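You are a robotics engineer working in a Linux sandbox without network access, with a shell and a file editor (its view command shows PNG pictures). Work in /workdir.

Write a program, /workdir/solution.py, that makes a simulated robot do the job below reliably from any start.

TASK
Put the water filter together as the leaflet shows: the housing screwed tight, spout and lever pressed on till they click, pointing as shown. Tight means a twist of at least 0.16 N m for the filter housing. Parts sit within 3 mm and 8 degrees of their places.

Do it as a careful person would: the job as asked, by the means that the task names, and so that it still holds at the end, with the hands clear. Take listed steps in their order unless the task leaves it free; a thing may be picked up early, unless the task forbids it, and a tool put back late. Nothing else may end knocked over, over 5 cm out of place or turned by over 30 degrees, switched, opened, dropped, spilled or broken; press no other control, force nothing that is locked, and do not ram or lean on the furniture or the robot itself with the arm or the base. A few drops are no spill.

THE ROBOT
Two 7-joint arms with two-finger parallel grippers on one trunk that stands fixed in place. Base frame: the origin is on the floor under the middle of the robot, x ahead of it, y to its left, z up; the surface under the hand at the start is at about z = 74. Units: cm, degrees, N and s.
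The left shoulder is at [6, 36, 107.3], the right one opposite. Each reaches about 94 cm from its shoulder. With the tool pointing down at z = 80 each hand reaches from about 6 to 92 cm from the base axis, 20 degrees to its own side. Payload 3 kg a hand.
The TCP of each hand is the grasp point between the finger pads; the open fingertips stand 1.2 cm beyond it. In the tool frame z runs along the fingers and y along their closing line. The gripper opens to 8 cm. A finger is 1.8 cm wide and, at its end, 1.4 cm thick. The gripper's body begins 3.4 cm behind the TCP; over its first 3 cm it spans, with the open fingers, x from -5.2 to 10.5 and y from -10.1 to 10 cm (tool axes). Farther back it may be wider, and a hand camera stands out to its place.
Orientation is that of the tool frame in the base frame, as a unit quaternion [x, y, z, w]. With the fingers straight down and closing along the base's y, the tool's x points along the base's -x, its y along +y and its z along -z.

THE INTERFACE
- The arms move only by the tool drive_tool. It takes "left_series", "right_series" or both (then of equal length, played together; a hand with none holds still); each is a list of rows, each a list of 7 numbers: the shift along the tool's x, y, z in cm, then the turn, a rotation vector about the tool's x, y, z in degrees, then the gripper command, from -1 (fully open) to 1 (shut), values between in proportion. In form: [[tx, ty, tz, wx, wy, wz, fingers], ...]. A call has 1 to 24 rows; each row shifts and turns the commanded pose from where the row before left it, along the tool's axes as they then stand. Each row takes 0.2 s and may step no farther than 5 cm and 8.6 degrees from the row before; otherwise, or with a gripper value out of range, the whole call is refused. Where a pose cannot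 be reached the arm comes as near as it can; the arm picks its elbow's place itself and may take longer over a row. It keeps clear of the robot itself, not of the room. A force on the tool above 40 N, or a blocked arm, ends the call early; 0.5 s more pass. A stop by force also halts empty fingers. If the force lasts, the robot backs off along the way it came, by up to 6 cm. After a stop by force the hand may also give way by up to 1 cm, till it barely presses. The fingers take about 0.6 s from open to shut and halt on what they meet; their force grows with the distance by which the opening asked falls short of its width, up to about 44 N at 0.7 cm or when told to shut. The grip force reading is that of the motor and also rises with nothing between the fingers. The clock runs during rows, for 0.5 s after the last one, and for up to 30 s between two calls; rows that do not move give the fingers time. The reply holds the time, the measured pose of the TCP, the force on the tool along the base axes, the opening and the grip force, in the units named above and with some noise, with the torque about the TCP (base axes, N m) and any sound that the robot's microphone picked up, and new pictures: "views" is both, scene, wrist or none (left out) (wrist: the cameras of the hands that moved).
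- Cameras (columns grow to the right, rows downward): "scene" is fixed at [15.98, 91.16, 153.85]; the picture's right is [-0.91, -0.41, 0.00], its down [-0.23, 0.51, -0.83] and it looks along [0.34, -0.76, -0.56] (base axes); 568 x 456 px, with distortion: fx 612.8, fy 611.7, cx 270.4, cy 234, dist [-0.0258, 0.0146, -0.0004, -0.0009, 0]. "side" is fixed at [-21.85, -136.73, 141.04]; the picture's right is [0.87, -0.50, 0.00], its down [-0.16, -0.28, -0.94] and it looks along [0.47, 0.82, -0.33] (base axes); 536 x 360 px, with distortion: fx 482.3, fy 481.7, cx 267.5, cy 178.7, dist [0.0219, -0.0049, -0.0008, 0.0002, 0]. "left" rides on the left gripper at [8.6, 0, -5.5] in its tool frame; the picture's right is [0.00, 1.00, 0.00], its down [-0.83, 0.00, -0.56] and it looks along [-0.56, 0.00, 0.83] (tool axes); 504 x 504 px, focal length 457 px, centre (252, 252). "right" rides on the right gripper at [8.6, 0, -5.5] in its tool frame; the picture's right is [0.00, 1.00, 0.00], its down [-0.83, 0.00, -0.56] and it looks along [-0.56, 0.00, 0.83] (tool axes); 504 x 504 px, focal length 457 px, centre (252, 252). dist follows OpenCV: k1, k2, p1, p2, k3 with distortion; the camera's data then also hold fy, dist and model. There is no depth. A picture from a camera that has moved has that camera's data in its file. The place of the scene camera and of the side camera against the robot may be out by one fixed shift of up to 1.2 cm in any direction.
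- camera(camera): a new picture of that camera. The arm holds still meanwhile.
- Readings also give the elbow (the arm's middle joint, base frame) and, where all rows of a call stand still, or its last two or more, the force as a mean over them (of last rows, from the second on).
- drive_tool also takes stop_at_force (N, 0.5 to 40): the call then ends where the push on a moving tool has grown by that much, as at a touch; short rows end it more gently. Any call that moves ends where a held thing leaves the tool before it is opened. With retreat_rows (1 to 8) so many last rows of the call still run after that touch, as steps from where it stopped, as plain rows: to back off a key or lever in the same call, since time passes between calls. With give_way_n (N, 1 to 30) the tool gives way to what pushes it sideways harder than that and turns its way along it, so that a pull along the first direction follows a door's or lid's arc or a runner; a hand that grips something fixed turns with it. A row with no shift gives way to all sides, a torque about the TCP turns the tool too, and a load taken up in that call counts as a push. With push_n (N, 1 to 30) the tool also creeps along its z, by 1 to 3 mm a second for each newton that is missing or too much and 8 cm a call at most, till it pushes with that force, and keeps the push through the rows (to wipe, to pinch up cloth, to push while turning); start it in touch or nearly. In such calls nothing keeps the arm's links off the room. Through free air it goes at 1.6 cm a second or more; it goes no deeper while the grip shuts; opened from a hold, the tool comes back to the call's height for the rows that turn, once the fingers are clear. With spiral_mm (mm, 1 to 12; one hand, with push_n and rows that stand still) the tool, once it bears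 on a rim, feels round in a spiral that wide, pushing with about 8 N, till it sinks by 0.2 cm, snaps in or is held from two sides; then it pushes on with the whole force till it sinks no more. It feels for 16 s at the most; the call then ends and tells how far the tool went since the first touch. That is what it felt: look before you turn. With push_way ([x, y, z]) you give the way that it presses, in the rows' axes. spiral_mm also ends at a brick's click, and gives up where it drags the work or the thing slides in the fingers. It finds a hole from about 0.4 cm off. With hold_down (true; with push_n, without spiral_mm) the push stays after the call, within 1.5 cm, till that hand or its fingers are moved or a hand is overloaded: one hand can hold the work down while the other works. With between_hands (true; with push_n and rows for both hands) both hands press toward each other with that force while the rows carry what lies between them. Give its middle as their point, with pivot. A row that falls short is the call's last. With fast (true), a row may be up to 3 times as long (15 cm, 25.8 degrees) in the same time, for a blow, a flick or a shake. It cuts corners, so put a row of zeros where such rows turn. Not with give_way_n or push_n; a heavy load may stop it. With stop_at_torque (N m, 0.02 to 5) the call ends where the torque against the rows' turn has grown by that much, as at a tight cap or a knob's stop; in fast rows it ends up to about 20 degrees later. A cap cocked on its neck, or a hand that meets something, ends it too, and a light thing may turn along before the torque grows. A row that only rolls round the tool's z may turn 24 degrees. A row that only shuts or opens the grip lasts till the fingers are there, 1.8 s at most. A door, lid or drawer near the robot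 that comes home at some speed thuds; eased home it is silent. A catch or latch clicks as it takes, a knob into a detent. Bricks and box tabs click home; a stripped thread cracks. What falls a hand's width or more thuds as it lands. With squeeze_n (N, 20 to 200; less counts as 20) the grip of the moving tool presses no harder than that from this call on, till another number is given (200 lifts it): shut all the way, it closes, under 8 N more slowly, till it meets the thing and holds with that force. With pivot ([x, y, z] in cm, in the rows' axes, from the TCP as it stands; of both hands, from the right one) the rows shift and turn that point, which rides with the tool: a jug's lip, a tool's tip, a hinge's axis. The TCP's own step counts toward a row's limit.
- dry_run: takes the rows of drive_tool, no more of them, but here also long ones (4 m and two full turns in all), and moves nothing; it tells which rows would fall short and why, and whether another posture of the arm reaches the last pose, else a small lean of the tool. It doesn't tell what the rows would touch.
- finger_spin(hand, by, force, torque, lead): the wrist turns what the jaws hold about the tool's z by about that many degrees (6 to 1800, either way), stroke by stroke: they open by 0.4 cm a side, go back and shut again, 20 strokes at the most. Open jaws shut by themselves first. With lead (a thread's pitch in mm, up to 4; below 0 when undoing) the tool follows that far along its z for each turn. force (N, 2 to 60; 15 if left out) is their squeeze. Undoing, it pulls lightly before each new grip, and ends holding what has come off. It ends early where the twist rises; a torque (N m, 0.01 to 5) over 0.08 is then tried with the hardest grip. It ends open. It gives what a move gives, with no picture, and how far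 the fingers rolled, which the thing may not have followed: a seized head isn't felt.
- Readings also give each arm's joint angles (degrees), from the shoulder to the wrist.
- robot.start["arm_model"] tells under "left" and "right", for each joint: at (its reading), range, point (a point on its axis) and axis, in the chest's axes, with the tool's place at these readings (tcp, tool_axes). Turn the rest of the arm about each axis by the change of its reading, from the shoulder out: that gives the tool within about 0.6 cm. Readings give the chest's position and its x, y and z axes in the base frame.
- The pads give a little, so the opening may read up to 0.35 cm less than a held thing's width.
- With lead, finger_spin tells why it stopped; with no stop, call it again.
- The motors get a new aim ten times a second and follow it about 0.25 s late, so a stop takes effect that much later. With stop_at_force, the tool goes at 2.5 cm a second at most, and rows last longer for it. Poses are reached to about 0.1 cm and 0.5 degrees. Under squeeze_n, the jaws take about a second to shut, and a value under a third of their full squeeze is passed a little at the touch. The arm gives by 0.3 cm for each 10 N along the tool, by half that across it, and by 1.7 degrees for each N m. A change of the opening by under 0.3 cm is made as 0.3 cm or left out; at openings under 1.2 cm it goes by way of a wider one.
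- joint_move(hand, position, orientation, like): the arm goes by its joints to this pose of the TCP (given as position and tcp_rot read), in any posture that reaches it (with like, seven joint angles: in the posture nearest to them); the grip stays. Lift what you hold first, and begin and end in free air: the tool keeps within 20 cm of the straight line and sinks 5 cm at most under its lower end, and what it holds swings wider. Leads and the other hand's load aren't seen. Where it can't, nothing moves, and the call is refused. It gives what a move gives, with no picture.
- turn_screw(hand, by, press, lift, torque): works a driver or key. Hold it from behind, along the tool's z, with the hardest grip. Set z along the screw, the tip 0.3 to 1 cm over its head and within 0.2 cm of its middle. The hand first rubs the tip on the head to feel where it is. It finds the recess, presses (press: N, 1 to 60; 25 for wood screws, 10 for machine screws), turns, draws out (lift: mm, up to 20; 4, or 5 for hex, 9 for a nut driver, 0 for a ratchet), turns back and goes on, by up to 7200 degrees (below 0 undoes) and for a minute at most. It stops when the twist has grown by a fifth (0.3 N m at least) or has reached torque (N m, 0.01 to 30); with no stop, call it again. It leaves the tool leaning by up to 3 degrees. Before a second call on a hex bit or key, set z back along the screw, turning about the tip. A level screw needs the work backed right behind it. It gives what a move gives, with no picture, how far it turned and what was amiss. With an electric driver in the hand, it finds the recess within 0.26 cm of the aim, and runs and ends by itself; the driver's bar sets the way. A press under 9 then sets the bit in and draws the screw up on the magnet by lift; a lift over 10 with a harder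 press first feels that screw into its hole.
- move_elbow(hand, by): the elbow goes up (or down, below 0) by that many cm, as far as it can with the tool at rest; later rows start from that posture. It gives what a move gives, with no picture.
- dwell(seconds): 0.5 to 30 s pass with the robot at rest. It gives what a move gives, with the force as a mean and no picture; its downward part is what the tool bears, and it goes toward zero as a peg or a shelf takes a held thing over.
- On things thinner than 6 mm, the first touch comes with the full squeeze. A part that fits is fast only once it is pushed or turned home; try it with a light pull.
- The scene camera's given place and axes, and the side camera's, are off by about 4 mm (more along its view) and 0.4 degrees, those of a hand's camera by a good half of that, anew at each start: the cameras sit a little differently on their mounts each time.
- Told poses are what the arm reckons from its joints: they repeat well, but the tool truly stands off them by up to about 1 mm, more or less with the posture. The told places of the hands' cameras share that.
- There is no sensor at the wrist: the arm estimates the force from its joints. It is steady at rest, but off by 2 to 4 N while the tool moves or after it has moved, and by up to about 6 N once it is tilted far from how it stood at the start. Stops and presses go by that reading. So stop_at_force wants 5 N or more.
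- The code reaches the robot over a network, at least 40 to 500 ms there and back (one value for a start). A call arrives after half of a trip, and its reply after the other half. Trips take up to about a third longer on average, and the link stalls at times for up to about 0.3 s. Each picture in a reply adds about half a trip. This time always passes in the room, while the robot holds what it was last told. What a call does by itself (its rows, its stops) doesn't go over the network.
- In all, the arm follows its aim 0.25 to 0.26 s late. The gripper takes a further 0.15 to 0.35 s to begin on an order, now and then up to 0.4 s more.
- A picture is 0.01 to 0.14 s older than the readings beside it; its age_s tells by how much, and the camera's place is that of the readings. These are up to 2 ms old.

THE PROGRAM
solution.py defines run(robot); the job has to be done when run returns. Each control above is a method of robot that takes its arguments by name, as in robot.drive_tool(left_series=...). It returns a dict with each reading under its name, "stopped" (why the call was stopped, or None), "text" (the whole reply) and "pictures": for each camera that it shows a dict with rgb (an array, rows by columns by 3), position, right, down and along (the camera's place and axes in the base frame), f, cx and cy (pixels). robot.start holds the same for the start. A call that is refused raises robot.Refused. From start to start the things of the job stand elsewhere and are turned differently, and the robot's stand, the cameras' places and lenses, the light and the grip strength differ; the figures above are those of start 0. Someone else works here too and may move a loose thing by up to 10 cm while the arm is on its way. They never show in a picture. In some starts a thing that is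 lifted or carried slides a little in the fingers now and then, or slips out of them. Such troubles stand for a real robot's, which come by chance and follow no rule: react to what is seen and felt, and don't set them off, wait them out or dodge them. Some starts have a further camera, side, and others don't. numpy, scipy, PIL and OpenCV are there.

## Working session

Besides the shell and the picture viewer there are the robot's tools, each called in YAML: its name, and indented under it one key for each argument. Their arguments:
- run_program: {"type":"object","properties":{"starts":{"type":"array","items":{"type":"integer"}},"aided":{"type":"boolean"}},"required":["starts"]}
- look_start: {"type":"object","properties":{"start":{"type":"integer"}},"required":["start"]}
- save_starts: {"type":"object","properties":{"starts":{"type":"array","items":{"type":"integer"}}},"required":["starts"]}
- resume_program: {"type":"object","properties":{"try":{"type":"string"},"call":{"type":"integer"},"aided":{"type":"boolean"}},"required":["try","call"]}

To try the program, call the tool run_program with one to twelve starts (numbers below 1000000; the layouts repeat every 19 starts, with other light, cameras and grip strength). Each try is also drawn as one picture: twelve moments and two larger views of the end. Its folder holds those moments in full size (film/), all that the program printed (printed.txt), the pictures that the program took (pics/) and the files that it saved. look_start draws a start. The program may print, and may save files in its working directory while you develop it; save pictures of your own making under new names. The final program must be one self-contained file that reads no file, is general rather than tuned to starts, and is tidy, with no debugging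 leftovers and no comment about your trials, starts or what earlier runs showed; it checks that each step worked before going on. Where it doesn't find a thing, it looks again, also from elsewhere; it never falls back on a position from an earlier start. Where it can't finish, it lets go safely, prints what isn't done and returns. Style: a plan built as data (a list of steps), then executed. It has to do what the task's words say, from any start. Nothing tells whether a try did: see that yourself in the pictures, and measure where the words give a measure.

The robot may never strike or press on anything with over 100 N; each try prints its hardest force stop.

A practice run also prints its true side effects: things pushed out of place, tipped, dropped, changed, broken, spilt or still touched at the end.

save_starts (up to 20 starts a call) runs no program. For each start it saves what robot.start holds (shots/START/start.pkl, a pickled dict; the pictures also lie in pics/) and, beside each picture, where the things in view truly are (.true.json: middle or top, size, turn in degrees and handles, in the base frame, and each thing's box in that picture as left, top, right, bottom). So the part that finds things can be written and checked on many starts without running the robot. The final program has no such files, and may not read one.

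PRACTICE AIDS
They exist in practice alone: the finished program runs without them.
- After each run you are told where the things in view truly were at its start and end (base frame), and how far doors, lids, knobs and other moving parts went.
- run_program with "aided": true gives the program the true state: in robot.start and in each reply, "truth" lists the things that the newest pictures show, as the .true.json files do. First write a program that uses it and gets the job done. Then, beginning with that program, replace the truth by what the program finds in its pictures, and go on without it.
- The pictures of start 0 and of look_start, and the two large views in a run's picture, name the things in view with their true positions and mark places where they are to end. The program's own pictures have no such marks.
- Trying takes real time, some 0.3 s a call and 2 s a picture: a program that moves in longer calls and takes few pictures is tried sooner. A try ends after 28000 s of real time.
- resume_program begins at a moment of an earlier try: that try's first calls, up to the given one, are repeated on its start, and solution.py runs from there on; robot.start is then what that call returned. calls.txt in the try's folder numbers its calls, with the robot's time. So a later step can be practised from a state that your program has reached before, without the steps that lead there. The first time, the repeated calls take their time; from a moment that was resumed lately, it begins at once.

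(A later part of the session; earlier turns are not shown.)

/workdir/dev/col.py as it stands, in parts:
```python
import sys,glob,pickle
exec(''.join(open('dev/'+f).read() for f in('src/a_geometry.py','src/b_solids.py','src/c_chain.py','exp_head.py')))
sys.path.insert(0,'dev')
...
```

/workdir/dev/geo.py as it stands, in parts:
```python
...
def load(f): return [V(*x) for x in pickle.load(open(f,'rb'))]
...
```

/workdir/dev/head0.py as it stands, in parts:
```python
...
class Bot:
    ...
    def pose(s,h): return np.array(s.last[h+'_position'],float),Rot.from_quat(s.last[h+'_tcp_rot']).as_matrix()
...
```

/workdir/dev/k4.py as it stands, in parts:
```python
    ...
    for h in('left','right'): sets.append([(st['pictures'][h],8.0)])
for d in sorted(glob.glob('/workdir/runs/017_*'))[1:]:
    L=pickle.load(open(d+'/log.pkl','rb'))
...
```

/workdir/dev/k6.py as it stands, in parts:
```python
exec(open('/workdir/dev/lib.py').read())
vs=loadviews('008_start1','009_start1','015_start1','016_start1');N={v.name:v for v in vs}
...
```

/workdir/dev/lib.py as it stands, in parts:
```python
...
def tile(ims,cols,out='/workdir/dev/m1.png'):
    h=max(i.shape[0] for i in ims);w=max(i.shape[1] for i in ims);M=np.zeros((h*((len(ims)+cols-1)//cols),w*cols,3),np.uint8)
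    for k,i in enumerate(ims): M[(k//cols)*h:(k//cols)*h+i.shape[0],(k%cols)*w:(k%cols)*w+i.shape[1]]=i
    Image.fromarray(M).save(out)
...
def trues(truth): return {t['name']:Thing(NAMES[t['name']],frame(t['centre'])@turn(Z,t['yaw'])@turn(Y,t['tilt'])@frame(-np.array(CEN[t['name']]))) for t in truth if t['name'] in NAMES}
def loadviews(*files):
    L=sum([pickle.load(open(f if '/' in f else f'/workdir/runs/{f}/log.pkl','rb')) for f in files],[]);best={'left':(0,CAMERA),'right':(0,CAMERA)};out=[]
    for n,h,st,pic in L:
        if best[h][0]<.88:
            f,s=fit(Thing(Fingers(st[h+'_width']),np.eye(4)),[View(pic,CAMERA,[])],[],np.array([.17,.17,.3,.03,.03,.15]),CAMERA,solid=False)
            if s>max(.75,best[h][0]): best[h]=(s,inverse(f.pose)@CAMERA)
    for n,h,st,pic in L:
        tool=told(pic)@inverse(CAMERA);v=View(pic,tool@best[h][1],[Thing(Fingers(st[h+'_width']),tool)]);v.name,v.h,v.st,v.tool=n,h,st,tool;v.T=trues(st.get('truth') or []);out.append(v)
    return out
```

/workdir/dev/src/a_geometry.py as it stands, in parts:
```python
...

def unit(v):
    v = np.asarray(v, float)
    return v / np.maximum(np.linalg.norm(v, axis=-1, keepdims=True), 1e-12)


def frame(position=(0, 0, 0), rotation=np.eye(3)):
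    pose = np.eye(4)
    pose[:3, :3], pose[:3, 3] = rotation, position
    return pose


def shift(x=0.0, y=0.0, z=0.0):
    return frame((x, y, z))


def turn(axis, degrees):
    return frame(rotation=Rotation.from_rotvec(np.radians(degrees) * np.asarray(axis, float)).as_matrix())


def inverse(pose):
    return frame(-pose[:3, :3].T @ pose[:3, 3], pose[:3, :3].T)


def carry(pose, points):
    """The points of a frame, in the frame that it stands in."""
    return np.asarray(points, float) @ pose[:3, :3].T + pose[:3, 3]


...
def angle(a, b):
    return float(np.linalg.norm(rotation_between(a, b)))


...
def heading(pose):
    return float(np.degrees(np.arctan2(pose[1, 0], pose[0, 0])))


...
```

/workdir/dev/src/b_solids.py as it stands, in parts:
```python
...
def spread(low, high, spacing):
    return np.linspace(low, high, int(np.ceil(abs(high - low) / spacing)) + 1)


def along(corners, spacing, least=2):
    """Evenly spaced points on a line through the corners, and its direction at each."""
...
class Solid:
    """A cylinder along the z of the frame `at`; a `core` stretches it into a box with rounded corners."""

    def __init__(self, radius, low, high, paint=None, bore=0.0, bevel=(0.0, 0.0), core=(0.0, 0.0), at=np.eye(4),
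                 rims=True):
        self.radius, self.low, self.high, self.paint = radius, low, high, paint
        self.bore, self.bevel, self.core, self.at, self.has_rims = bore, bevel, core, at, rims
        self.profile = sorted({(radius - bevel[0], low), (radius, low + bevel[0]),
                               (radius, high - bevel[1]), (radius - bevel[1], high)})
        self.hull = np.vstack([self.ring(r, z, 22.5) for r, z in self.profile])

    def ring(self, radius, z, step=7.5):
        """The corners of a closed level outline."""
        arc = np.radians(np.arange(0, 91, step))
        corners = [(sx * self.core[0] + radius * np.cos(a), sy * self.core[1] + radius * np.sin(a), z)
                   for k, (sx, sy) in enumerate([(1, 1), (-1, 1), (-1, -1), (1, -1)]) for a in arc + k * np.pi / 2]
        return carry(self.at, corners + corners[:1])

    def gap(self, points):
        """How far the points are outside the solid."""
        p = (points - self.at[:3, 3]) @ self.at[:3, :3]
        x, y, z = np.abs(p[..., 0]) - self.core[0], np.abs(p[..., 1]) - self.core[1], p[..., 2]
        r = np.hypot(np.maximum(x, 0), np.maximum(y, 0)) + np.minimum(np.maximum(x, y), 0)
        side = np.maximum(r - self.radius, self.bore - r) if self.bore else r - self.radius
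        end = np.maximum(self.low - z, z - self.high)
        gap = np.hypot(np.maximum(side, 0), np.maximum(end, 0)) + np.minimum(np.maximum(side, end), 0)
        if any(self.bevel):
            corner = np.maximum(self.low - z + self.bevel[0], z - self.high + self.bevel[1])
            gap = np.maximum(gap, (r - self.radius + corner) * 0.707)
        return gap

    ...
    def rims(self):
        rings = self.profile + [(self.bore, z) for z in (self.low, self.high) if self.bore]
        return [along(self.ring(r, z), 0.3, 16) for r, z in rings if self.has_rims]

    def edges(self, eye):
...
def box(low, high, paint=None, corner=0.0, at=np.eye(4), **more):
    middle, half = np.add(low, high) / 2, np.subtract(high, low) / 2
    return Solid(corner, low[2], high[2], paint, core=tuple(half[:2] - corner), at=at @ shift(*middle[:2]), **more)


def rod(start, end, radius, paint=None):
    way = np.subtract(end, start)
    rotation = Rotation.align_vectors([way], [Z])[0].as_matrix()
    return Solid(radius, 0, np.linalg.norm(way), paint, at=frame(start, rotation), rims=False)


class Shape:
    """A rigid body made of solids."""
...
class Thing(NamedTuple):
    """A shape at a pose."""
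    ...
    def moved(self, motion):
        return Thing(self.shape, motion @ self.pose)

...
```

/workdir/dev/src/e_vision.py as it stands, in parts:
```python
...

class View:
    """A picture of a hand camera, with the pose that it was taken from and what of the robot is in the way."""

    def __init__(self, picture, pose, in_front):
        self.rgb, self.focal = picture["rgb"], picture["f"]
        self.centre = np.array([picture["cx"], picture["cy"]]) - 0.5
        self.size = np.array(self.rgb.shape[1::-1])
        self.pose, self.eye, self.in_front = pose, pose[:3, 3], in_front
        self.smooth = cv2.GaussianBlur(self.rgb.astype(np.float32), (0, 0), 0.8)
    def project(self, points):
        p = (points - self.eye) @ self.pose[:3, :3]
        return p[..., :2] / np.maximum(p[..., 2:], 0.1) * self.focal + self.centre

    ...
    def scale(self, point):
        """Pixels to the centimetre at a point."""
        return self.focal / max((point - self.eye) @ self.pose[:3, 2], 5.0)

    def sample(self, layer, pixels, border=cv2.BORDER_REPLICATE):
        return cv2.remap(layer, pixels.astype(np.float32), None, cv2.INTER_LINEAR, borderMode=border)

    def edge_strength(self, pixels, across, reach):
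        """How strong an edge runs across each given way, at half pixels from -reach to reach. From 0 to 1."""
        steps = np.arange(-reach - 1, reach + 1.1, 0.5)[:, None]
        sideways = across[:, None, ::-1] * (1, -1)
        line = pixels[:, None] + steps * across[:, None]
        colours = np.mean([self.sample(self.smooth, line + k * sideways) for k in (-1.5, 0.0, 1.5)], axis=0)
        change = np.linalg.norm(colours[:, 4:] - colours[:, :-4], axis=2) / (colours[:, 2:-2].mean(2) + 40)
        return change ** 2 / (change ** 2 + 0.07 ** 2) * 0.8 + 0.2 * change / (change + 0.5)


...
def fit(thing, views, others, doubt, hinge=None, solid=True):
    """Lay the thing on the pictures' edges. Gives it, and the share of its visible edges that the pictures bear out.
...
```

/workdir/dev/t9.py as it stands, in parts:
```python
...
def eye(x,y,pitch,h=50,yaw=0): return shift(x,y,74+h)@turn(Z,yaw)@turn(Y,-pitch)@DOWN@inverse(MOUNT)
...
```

View /workdir/dev/m1.png

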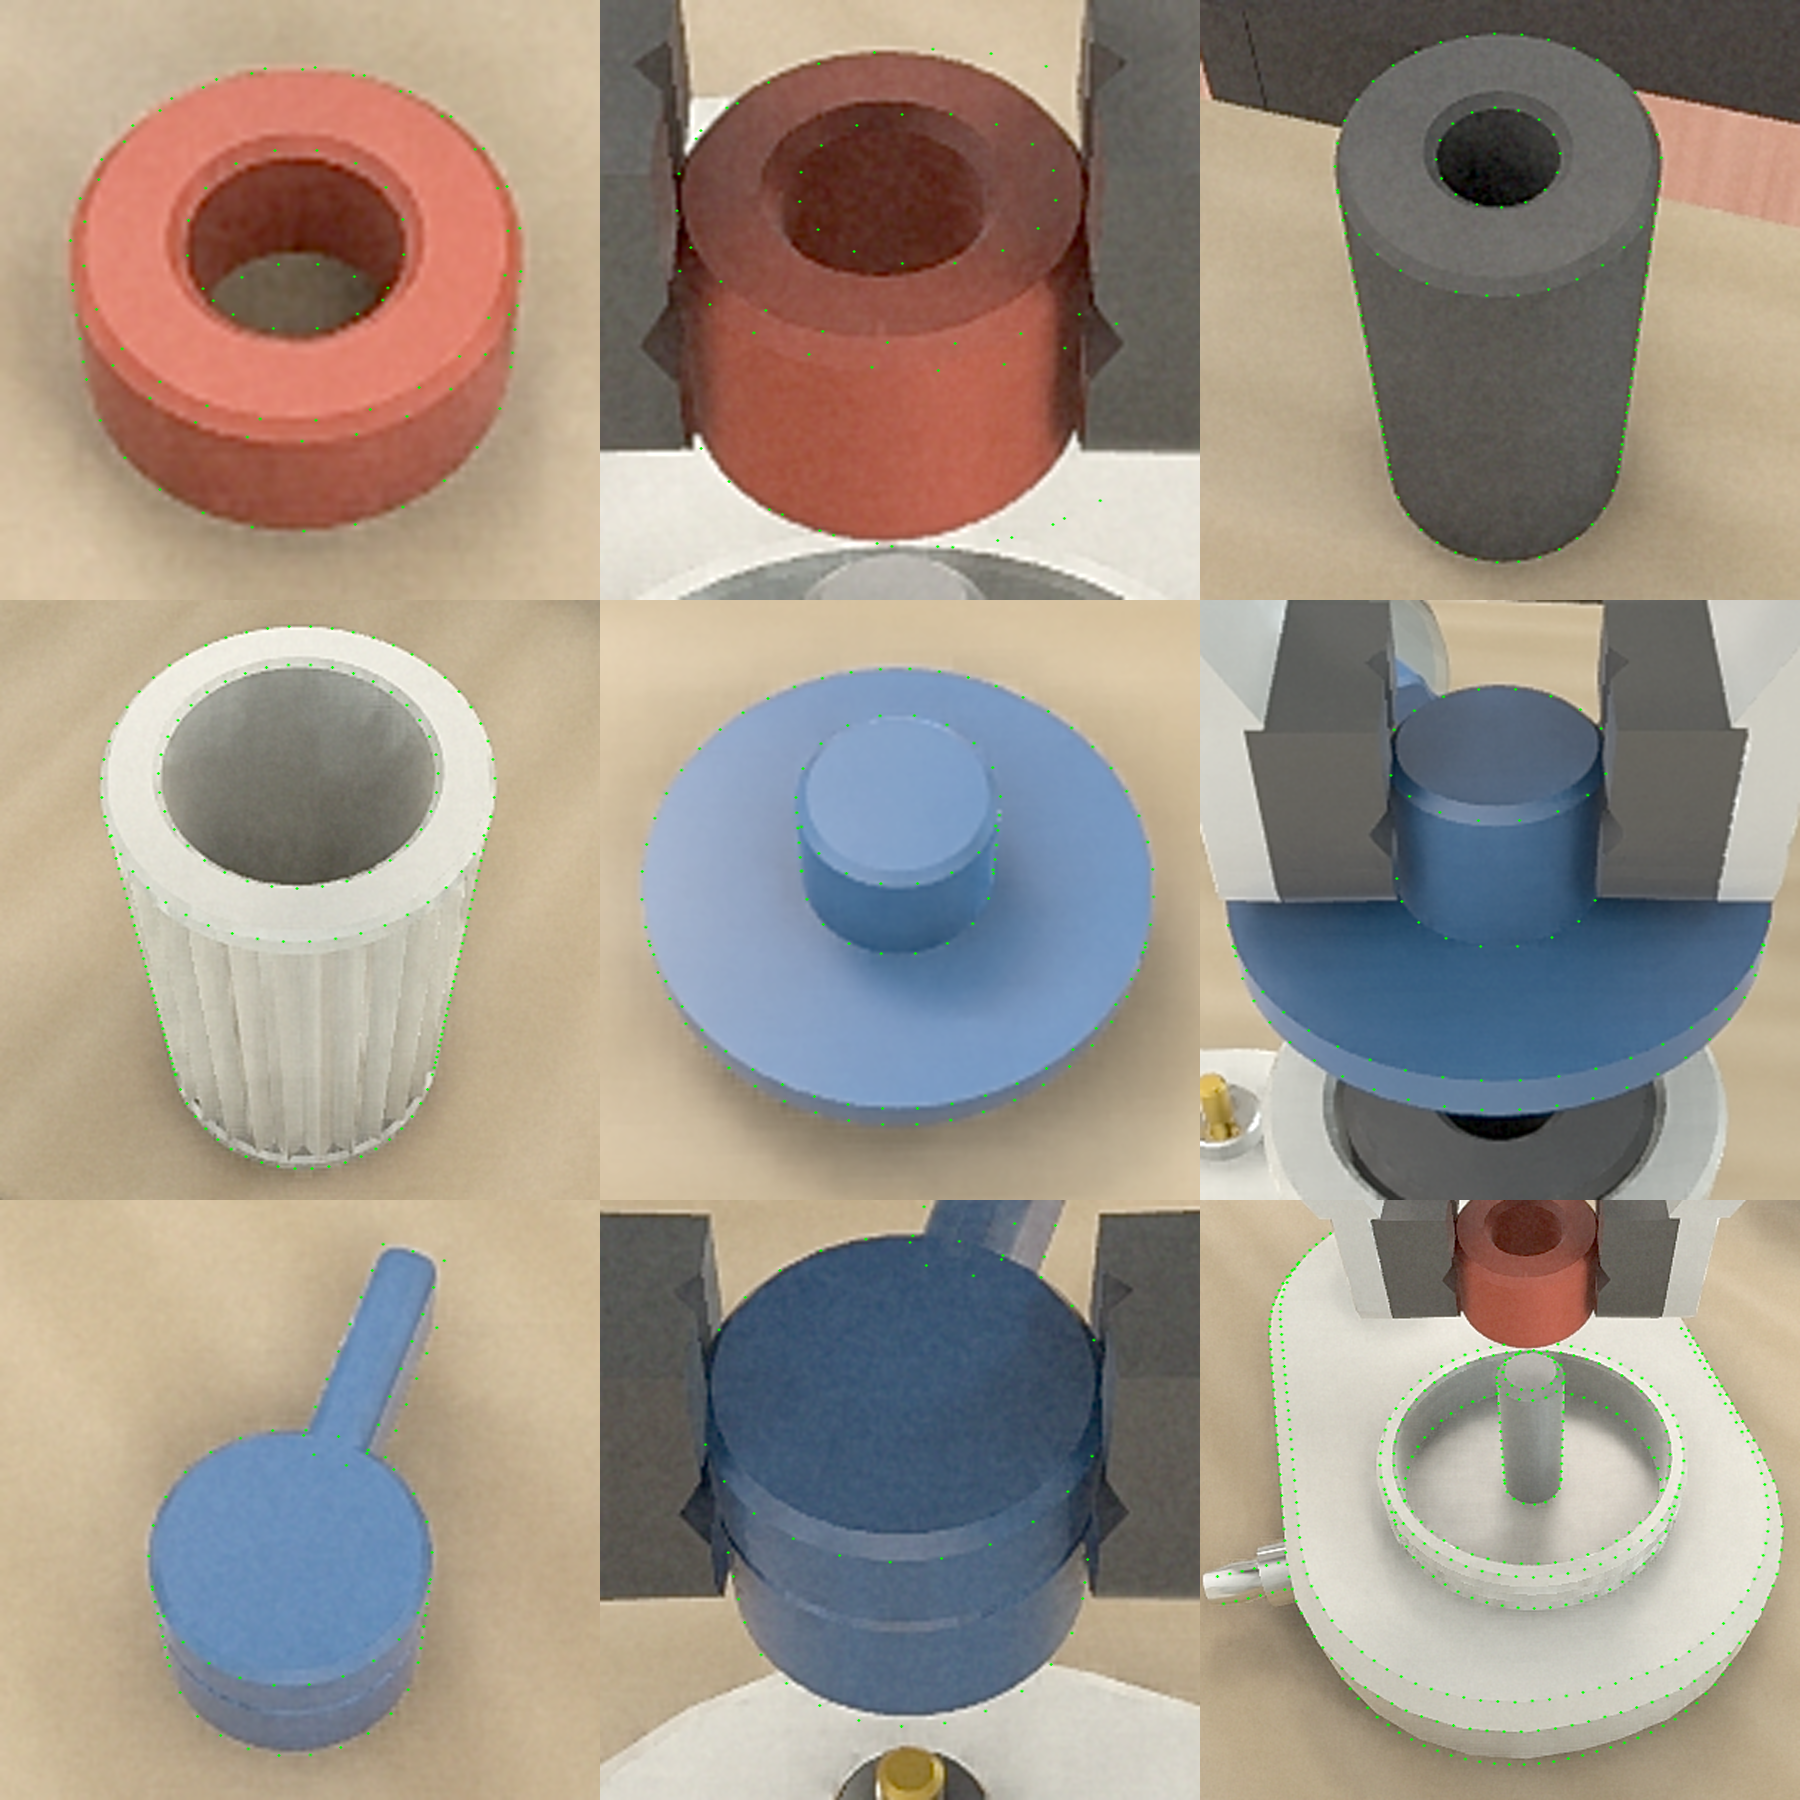

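```bash
cd /workdir/dev; python - <<'E'
s=open('src/b_solids.py').read()
s=s.replace('''paint=None, bore=0.0, bevel=(0.0, 0.0), core=(0.0, 0.0), at=np.eye(4),
                 rims=True):''','''paint=None, bore=0.0, lead_in=0.0, bevel=(0.0, 0.0), core=(0.0, 0.0),
                 at=np.eye(4), rims=True):''')
s=s.replace('''        self.bore, self.bevel, self.core, self.at, self.has_rims = bore, bevel, core, at, rims
''','''        self.bore, self.lead_in, self.bevel, self.core, self.at, self.has_rims = bore, lead_in, bevel, core, at, rims
''')
s=s.replace('''        rings = self.profile + [(self.bore, z) for z in (self.low, self.high) if self.bore]
        return [along(self.ring(r, z), 0.3, 16) for r, z in rings if self.has_rims]
''','''        mouths = {(self.bore + self.lead_in - depth, z + way * depth)
                  for z, way in ((self.low, 1), (self.high, -1)) for depth in (0, self.lead_in) if self.bore}
        return [along(self.ring(r, z), 0.3, 28) for r, z in self.profile + sorted(mouths) if self.has_rims]
''')
s=s.replace('''        side = np.maximum(r - self.radius, self.bore - r) if self.bore else r - self.radius
        end = np.maximum(self.low - z, z - self.high)
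''','''        side, end = r - self.radius, np.maximum(self.low - z, z - self.high)
        if self.bore:
            side = np.maximum(side, self.bore + np.clip(end + self.lead_in, 0, self.lead_in) - r)
''')
open('src/b_solids.py','w').write(s)
E
cat > src/d_parts.py <<'E'


# ---------------------------------------------------------------- the parts, each standing as it does in the filter

TABLE = 74.0
POST, SOCKET, STEM = shift(-3.3, 0), shift(5.2, 1.8), shift(4.5, -2.6)
ARCH = [(2.7 - 2.7 * np.cos(a), 0, 8.6 + 2.7 * np.sin(a)) for a in np.radians(np.arange(0, 181, 15))] + [(5.4, 0, 7.3)]

BASE = Shape([
    box((-8.4, -5.3, 0), (8.4, 5.3, 2.6), "pale", corner=4.9, bevel=(0.2, 0.4)),
    Solid(3.0, 2.6, 3.8, "pale", bore=2.735, at=POST),
    Solid(0.6, 2.6, 5.8, "pale", bevel=(0, 0.12), at=POST),
    Solid(1.05, 2.6, 4.63, "pale", bore=0.58, at=SOCKET),
    Solid(0.745, 2.6, 3.14, "pale", at=STEM),
    Solid(0.29, 3.14, 3.96, "pale", at=STEM),
    rod((-3.3, 5.3, 1.2), (-3.3, 7.1, 1.2), 0.3, "pale")])
SEAL = Shape([Solid(1.3, 0, 1.2, "red", bore=0.63, lead_in=0.12, bevel=(0.1, 0.1))])
CARTRIDGE = Shape([Solid(1.7, 0, 7.3, "dark", bore=0.65, lead_in=0.15, bevel=(0.15, 0.15))])
SLEEVE = Shape([Solid(2.5, 0, 8.4, "pale", bore=1.76, lead_in=0.1, bevel=(0.1, 0.1))])
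STOPPER = Shape([Solid(0.55, 0, 1.0, "blue"), Solid(2.4, 1.0, 1.35, "blue"),
                 Solid(0.9, 1.35, 2.6, "blue", bevel=(0, 0.1))])
HOUSING = Shape([Solid(3.6, 0, 1.4, "blue", bore=3.1), Solid(3.5, 1.4, 11.0, "glass", bevel=(0, 0.4)),
                 Solid(1.9, 11.0, 13.0, "blue")])
SPOUT = Shape([Solid(0.5, 0, 1.6, "chrome"), Solid(0.95, 1.6, 3.1, "chrome"), rod((0, 0, 3.1), ARCH[0], 0.45, "chrome")]
              + [rod(a, b, 0.45, "chrome") for a, b in zip(ARCH, ARCH[1:])])
LEVER = Shape([Solid(1.25, 0, 1.8, "blue", bevel=(0, 0.1)), box((-0.3, -3.35, 0.7), (0.3, -1.0, 1.7), "blue", corner=0.1)])
STAND = Shape([box((-7, -3, 0), (7, 3, 1.1), "wood")]
              + [Solid(1.3, 1.1, 2.7, "wood", bore=0.6, at=shift(x)) for x in (2.0, -4.3)])
LEAFLET = Shape([box((0, -21, 0), (0.5, 21, 30.5), "pale", at=turn(Y, 30))], spacing=1.5)

IN_STAND = shift(2.0, 0, 1.37) @ turn(Y, 3)


def resting(shape, *turns):
    """The poses in which a shape lies on the table after each of the turns, its middle over the origin."""
    return [shift(*-carry(pose, shape.middle)[:2], -carry(pose, shape.hull)[:, 2].min()) @ pose for pose in turns]


class Kind(NamedTuple):
    """What a thing looks like and how it can lie. Round things are the same after any turn about their z."""
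    name: str
    shape: Shape
    paint: str
    tips: list
    round: bool = False


UPRIGHT, LYING, UPSIDE_DOWN = np.eye(4), turn(Y, 90), turn(Y, 180)
KINDS = {kind.name: kind for kind in [
    Kind("base", BASE, "pale", [UPRIGHT]),
    Kind("housing", HOUSING, "glass", [LYING, UPRIGHT], True),
    Kind("stand", STAND, "wood", [UPRIGHT]),
    Kind("sleeve", SLEEVE, "pale", [UPRIGHT, LYING], True),
    Kind("cartridge", CARTRIDGE, "dark", [UPRIGHT, LYING], True),
    Kind("stopper", STOPPER, "blue", [UPRIGHT, turn(Y, 27), UPSIDE_DOWN, turn(Y, 141)], True),
    Kind("lever", LEVER, "blue", [UPRIGHT, UPSIDE_DOWN]),
    Kind("seal", SEAL, "red", [UPRIGHT, LYING], True),
    Kind("spout", SPOUT, "chrome", [turn(X, 90), turn(X, -90)]),
]}
E
python - <<'E'
s=open('/workdir/dev/src/e_vision.py').read()
s=s.replace('''    def edge_strength(self''','''    def silhouette(self, things):
        """Which pixels the things cover."""
        cover = np.zeros(self.rgb.shape[:2], np.uint8)
        for thing in things:
            for solid in thing.shape.solids:
                draw_convex(cover, self.project(carry(thing.pose, solid.hull)), 1)
        return cover > 0

    @functools.cached_property
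    def paints(self):
        """For each paint the pixels that have it. Colours are taken against the wood of the table."""
        tone = np.log(self.smooth + 4)
        red, blue = tone[..., 0] - tone[..., 1], tone[..., 2] - tone[..., 1]
        wood = (red > 0) & (red < 0.3) & (blue > -0.7) & (blue < -0.12) & (red < -0.9 * blue)
        tone -= np.median(tone[wood], axis=0) if wood.mean() > 0.03 else np.log([150, 130, 100])
        red, cold, light = tone[..., 0] - tone[..., 1], tone[..., 2] - tone[..., 0], tone[..., 1]
        table = (np.abs(cold) < 0.11) & (np.abs(red) < 0.09) & (light > -0.9)
        return {"table": table, "chrome": ~table | (np.abs(light) > 0.4), "red": (red > 0.4) & (cold < -0.25),
                "wood": (cold < -0.15) & (red > 0.08) & (red < 0.4), "blue": cold > 0.7,
                "glass": (cold > 0.33) & (light > -0.9), "pale": (cold > 0.11) & (cold < 0.52) & (light > -0.7),
                "dark": (light < -0.55) & (cold > 0.05) & (cold < 0.7)}

    def edge_strength(self''')
s=s.replace('''class View:''','''def draw_convex(canvas, pixels, value):
    corners = cv2.convexHull(np.rint(np.clip(pixels, -2000, 2000) * 16).astype(np.int32))
    cv2.fillConvexPoly(canvas, corners, value, shift=4)


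class View:''')
open('/workdir/dev/src/e_vision.py','w').write(s)
E
cat > src/f_find.py <<'E'


# ---------------------------------------------------------------- finding things

CELL = 0.5
GROUND = np.stack(np.meshgrid(spread(15, 110, CELL), spread(-75, 75, CELL), [TABLE], indexing="ij"), -1)[:, :, 0]
ON_TABLE = np.array([0.4, 0.4, 0.1, 0.3, 0.3, 4.0])


def blurred(layer, width):
    return cv2.GaussianBlur(layer.astype(np.float32), (0, 0), width / CELL)


class Search:
    """Looks through some views for things, leaving out the pixels that known things account for."""

    def __init__(self, views, known):
        self.views, self.known = views, list(known)
        self.open = [~view.silhouette(self.known + view.in_front) for view in views]

    def account_for(self, thing):
        self.known.append(thing)
        self.open = [mask & ~view.silhouette([thing]) for view, mask in zip(self.views, self.open)]

    def from_above(self, paint, height):
        """For each cell, at a height over the table: in how many views it has the paint, and how many show it."""
        counts = 0
        for view, mask in zip(self.views, self.open):
            layers = np.dstack([view.paints[paint] & mask, mask]).astype(np.float32)
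            counts = counts + view.sample(layers, view.project(GROUND + height * Z), cv2.BORDER_CONSTANT)
        return counts[..., 0], counts[..., 1]

    def likeness(self, thing):
        """The share of the silhouette that has the right paint, less the share of its halo that has it too."""
        tally = np.zeros(4)
        hulls = [carry(thing.pose, solid.hull) for solid in thing.shape.solids]
        for view, mask in zip(self.views, self.open):
            pixels = [view.project(hull) for hull in hulls]
            halo, corners = int(0.7 * view.scale(thing.middle)) + 1, np.vstack(pixels)
            low, high = np.clip([corners.min(0) - halo, corners.max(0) + halo + 1], 0, view.size).astype(int)
            if (high <= low).any():
                continue
            window = np.s_[low[1]:high[1], low[0]:high[0]]
            covers = {}
            for solid, outline in zip(thing.shape.solids, pixels):
                draw_convex(covers.setdefault(solid.paint, np.zeros(mask[window].shape, np.uint8)), outline - low, 1)
            inside = np.max(list(covers.values()), axis=0)
            around = (cv2.dilate(inside, np.ones((2 * halo + 1,) * 2)) > inside) & mask[window]
            right = np.any([view.paints[paint][window] & (cover > 0) for paint, cover in covers.items()], axis=0)
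            stray = np.any([view.paints[paint][window] for paint in covers], axis=0)
            counts = [right & mask[window], inside & mask[window], stray & around, around]
            tally += np.array([np.count_nonzero(c) for c in counts]) / view.scale(thing.middle) ** 2
        return tally[0] / (tally[1] + 0.3) - 0.7 * tally[2] / (tally[3] + 0.3)

    def spots(self, kind, rest, count):
        """Where on the table there is a patch of the kind's paint and size."""
        hull = carry(rest, kind.shape.hull)
        width = np.sqrt(np.prod(np.ptp(hull[:, :2], axis=0))) / 2
        painted, shown = self.from_above(kind.paint, hull[:, 2].max() * 0.55)
        share = [blurred(painted, w) / (blurred(shown, w) + 0.1) for w in (0.5 * width, 1.5 * width)]
        patch = share[0] - share[1]
        peaks = np.argwhere((patch == cv2.dilate(patch, np.ones((7, 7)))) & (patch > 0.08))
        return [GROUND[i, j] for i, j in peaks[np.argsort(-patch[tuple(peaks.T)])][:count]]

    def climb(self, thing, turns):
        """Shift and turn the thing on the table while that makes it more like the pictures."""
        best = self.likeness(thing)
        for step in (1.0, 1.0, 0.5, 0.5, 0.25):
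            moves = [shift(step), shift(0, step)] + [turn(Z, 12 * step)] * turns
            for move in moves:
                for way in (move, inverse(move)):
                    trial = thing.moved(frame(thing.middle) @ way @ frame(-thing.middle))
                    score = self.likeness(trial)
                    if score > best:
                        best, thing = score, trial
                        break
        return best, thing

    def judge(self, thing, doubt=ON_TABLE):
        thing, support = fit(thing, self.views, self.known, doubt)
        return self.likeness(thing) + support, thing

    def find(self, kind):
        """The likeliest place of a thing of this kind, and its score."""
        guesses = []
        for rest in resting(kind.shape, *kind.tips):
            turns = not (kind.round and abs(rest[2, 2]) > 0.99)
            for spot in self.spots(kind, rest, 5):
                things = [Thing(kind.shape, frame(spot) @ turn(Z, yaw) @ rest) for yaw in range(0, 360 if turns else 1, 30)]
                guesses.append((*max(((self.likeness(t), t) for t in things), key=first), turns))
        climbed = [(*self.climb(thing, turns), turns) for _, thing, turns in sorted(guesses, key=first)[-5:]]
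        judged = [(0.0, None)]
        for _, thing, turns in sorted(climbed, key=first)[-3:]:
            judged.append(self.judge(thing))
            if turns:
                other_way = thing.moved(frame(thing.middle) @ turn(Z, 180) @ frame(-thing.middle))
                judged.append(self.judge(self.climb(other_way, turns)[1]))
        self.judged = judged
        return max(judged, key=first)

    def leaflets(self):
        """The leaflets: paper that rises behind a long straight foot on the table."""
        (table, shown), (paper, _) = self.from_above("table", 0), self.from_above("pale", 0)
        table, paper = [(layer / (shown + 1e-3)).astype(np.float32) for layer in (table, paper)]
        foot = np.roll(table, 2, 0) * np.roll(paper, -2, 0) * np.roll(paper, -6, 0)
        foot -= 0.5 * np.roll(table, -2, 0) + 0.5 * np.roll(table, -6, 0)
        guesses, steps = [], spread(-21, 21, CELL)
        for yaw in range(-14, 15):
            line = np.zeros((len(steps),) * 2, np.float32)
            cells = carry(turn(Z, yaw), np.outer(steps, Y))[:, :2] / CELL + len(steps) // 2
            np.add.at(line, tuple(np.rint(cells).astype(int).T), CELL)
            guesses.append((cv2.filter2D(foot, -1, line, borderType=cv2.BORDER_CONSTANT), yaw))
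        length, found = np.array([guess[0] for guess in guesses]), []
        while length.max() > 7:
            k, i, j = np.unravel_index(length.argmax(), length.shape)
            found.append(Thing(LEAFLET, frame(GROUND[i, j]) @ turn(Z, guesses[k][1])))
            length[:, :, max(j - 80, 0):j + 80] = 0
        return found
E
python - <<'E'
s=open('/workdir/dev/src/a_geometry.py').read()
s=s.replace('''def unit(v):''','''def first(items):
    return items[0]


def unit(v):''')
open('/workdir/dev/src/a_geometry.py','w').write(s)
E
cat > k7.py <<'E'
exec(open('/workdir/dev/lib.py').read())
ims=[]
for d in sorted(glob.glob('/workdir/runs/017_*'))[int(sys.argv[1]):int(sys.argv[2])]:
    vs=loadviews(d+'/log.pkl');T={};LF={}
    for v in vs:
        T.update({x.shape:x for x in v.T.values()});LF.update({tuple(t['centre']):t['yaw'] for t in v.st['truth'] if t['name']=='leaflet'})
    t0=time.time();S=Search(vs,[]);lf=S.leaflets();print(d[-2:],[(l.pose[:2,3].tolist(),round(heading(l.pose))) for l in lf],[((round(c[0]-9.6*np.cos(np.radians(y+90)),1),round(c[1]-9.6*np.sin(np.radians(y+90)),1)),y+90) for c,y in LF.items()])
    for l in lf: S.account_for(l)
    out=[]
    for k in KINDS.values():
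        if k.name=='spout': sc,t=S.judge(Thing(SPOUT,stand.pose@IN_STAND));S.judged=[(sc,t)]
        else: sc,t=S.find(k)
        if t is None: out.append(k.name+' NONE');continue
        if k.name=='stand': stand=t
        tr=T[k.shape];e=np.linalg.norm(t.middle-tr.middle);a=np.degrees(np.arccos(np.clip(t.pose[:3,2]@tr.pose[:3,2],-1,1))) if k.round else angle(t.pose,tr.pose)
        sec=max([s for s,x in S.judged if x is not None and (np.linalg.norm(x.middle-t.middle)>2 or(not k.round and angle(x.pose,t.pose)>30))],default=0)
        out.append(f"{k.name[:5]} {sc:.2f}/{sec:.2f} e{e:.2f} a{a:.0f}"+' BAD'*int(e>.6 or a>6));S.account_for(t)
    print('   ',' | '.join(out),round(time.time()-t0,1))
E
python k7.py 0 6 > o1.txt & python k7.py 6 12 > o2.txt; wait; cat o1.txt o2.txt
```

```text
38 [([79.5, -5.5], -6), ([73.5, -69.5], -9)] []
    base 1.61/1.37 e0.12 a0 | housi 1.54/1.46 e78.61 a69 BAD | stand 1.41/1.39 e0.36 a0 | sleev 1.41/1.30 e78.62 a90 BAD | cartr 1.70/1.03 e0.20 a0 | stopp 1.67/0.00 e0.17 a0 | lever 1.01/0.94 e26.81 a180 BAD | seal 1.55/1.01 e0.11 a0 | spout 1.27/0.00 e0.22 a4 6.7
39 [([67.0, -8.5], 1), ([94.0, 31.5], 0), ([65.0, -65.0], -2)] [((np.float64(67.1), np.float64(-8.5)), 2.0)]
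    base 1.64/1.38 e0.04 a0 | housi 1.50/0.81 e0.08 a0 | stand 1.48/1.35 e0.18 a0 | sleev 1.30/1.16 e76.92 a90 BAD | cartr 1.70/1.06 e0.03 a0 | stopp 1.70/0.00 e0.19 a0 | lever 1.24/1.17 e51.09 a180 BAD | seal 1.59/1.08 e0.10 a0 | spout 1.47/0.00 e0.17 a2 6.5
40 [([79.5, -0.5], 0), ([79.5, -65.0], -2)] [((np.float64(79.6), np.float64(-0.8)), 1.0)]
    base 1.63/1.39 e0.11 a0 | housi 1.47/1.47 e73.28 a54 BAD | stand 1.49/1.35 e0.15 a0 | sleev 1.42/1.22 e80.67 a90 BAD | cartr 1.72/0.97 e0.11 a0 | stopp 1.67/0.00 e0.14 a0 | lever 1.53/1.18 e0.14 a0 | seal 1.58/1.03 e0.12 a0 | spout 1.36/0.00 e0.22 a1 6.6
41 [([72.5, 7.5], -3), ([70.0, -55.5], 0)] [((np.float64(73.1), np.float64(7.5)), -3.0)]
    base 1.58/1.35 e0.09 a0 | housi 1.46/1.12 e0.20 a0 | stand 1.44/1.28 e0.27 a0 | sleev 1.33/1.16 e79.06 a90 BAD | cartr 1.68/1.14 e0.07 a0 | stopp 1.71/0.00 e0.08 a0 | lever 1.29/1.22 e1.98 a130 BAD | seal 1.57/0.88 e0.15 a0 | spout 1.27/0.00 e0.15 a0 6.1
42 [([81.0, -15.0], 0), ([77.5, -70.0], -11)] []
    base 1.57/1.38 e0.12 a0 | housi 1.67/1.58 e77.71 a169 BAD | stand 1.47/1.35 e0.28 a1 | sleev 1.30/1.25 e18.39 a90 BAD | cartr 1.67/1.01 e0.09 a0 | stopp 1.66/0.00 e0.16 a0 | lever 1.48/1.14 e0.19 a180 BAD | seal 1.56/0.87 e0.15 a0 | spout 1.34/0.00 e0.24 a0 5.2
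43 [([67.0, -8.5], -6), ([69.5, -65.0], -2)] [((np.float64(67.2), np.float64(-8.5)), -5.0)]
    base 1.63/1.38 e0.09 a0 | housi 1.43/1.09 e0.18 a0 | stand 1.53/1.38 e0.18 a0 | sleev 1.46/1.24 e92.03 a90 BAD | cartr 1.64/0.86 e0.24 a0 | stopp 1.68/0.00 e0.20 a0 | lever 1.11/1.08 e53.12 a180 BAD | seal 1.58/1.05 e0.18 a0 | spout 1.29/0.00 e0.35 a3 5.0
44 [([82.5, 3.0], -1), ([39.0, 54.5], 0), ([79.5, -65.0], -3)] []
    base 1.60/1.36 e0.09 a0 | housi 1.44/0.81 e0.07 a0 | stand 1.49/1.36 e0.14 a1 | sleev 1.42/1.16 e63.27 a90 BAD | cartr 1.70/1.06 e0.22 a0 | stopp 1.65/0.00 e0.07 a0 | lever 1.57/1.55 e0.17 a180 BAD | seal 1.56/1.05 e0.18 a0 | spout 1.25/0.00 e0.16 a0 6.0
45 [([71.0, -7.5], 0)] []
    base 1.64/1.40 e0.18 a0 | housi 1.48/1.39 e0.15 a0 | stand 1.37/1.19 e0.34 a0 | sleev 1.23/1.20 e69.69 a90 BAD | cartr 1.72/1.12 e0.08 a0 | stopp 1.69/0.00 e0.24 a0 | lever 0.98/0.82 e42.53 a180 BAD | seal 1.62/0.00 e0.21 a0 | spout 1.32/0.00 e0.19 a0 6.1
46 [([72.0, 8.5], 4), ([70.5, -55.0], 0)] [((np.float64(72.2), np.float64(8.1)), 4.0)]
    base 1.50/1.27 e0.18 a0 | housi 1.43/1.13 e0.16 a0 | stand 1.43/1.30 e0.19 a1 | sleev 1.18/1.06 e29.96 a0 BAD | cartr 1.62/1.14 e0.17 a0 | stopp 1.70/0.00 e0.22 a0 | lever 1.55/1.54 e0.19 a180 BAD | seal 1.53/0.98 e0.17 a0 | spout 1.27/0.00 e0.25 a1 6.7
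47 [([68.0, 11.5], -1), ([94.0, -29.0], 0), ([65.5, -70.5], 2)] [((np.float64(65.8), np.float64(-60.0)), 0.0), ((np.float64(68.0), np.float64(11.8)), -2.0)]Traceback (most recent call last):
  File "/workdir/dev/k7.py", line 15, in <module>
    tr=T[k.shape];e=np.linalg.norm(t.middle-tr.middle);a=np.degrees(np.arccos(np.clip(t.pose[:3,2]@tr.pose[:3,2],-1,1))) if k.round else angle(t.pose,tr.pose)
       ~^^^^^^^^^
KeyError: <__main__.Shape object at 0x7fa5c2ae4150>
```

```bash
cd /workdir/dev; cat >> lib.py <<'E'
import json
def layout(s):
    T={}
    for k in(s%19,s%19+19):
        for f in glob.glob(f'/workdir/shots/{k}/pics/*.true.json'):
            j=json.load(open(f));j=j['things'] if isinstance(j,dict) else j
            T.update({x.shape:x for x in trues([t for t in j if 'centre' in t]).values()})
    return T
PAL={'table':(200,180,130),'pale':(255,255,255),'glass':(120,220,220),'blue':(0,0,255),'red':(255,0,0),'wood':(150,80,0),'dark':(70,0,90)}
def paintpic(v,op=None):
    im=np.zeros((504,504,3),np.uint8)
    for k,c in PAL.items(): im[v.paints[k]]=c
    if op is not None: im[~op]//=3
    return im[::-1,::-1]
E
ls ../shots/1/pics | head -20; head -c 400 ../shots/1/pics/*scene.true.json
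cat > k8.py <<'E'
exec(open('/workdir/dev/lib.py').read())
ims=[]
for s in(38,45):
    vs=loadviews(f'017_start{s}');S=Search(vs,[])
    for l in S.leaflets(): S.account_for(l)
    for k in(0,1,2):
        ims+=[vs[k].rgb[::-1,::-1],paintpic(vs[k],S.open[k])]
tile([cv2.resize(i,(400,400),interpolation=cv2.INTER_AREA) for i in ims],4);print(len(layout(47)))
E
python k8.py
```

```text
000_left.json
000_left.png
000_left.true.json
000_right.json
000_right.png
000_right.true.json
000_scene.json
000_scene.png
000_scene.true.json
000_side.json
000_side.png
000_side.true.json
{"time_s": 0.0, "things": [{"name": "water filter base", "centre": [53.6, 5.1, 76.9], "size": [16.8, 12.4, 5.8], "yaw": -115.0, "tilt": 0, "foot_top_z": [74.0, 79.8], "box": [223, 225, 292, 294]}, {"name": "rubber seal", "centre": [37.3, 25.8, 74.6], "size": [2.6, 2.6, 1.2], "yaw": -2.0, "tilt": 0, "foot_top_z": [74.0, 75.2], "box": [116, 231, 131, 243]}, {"name": "carbon cartridge", "centre": [289
```

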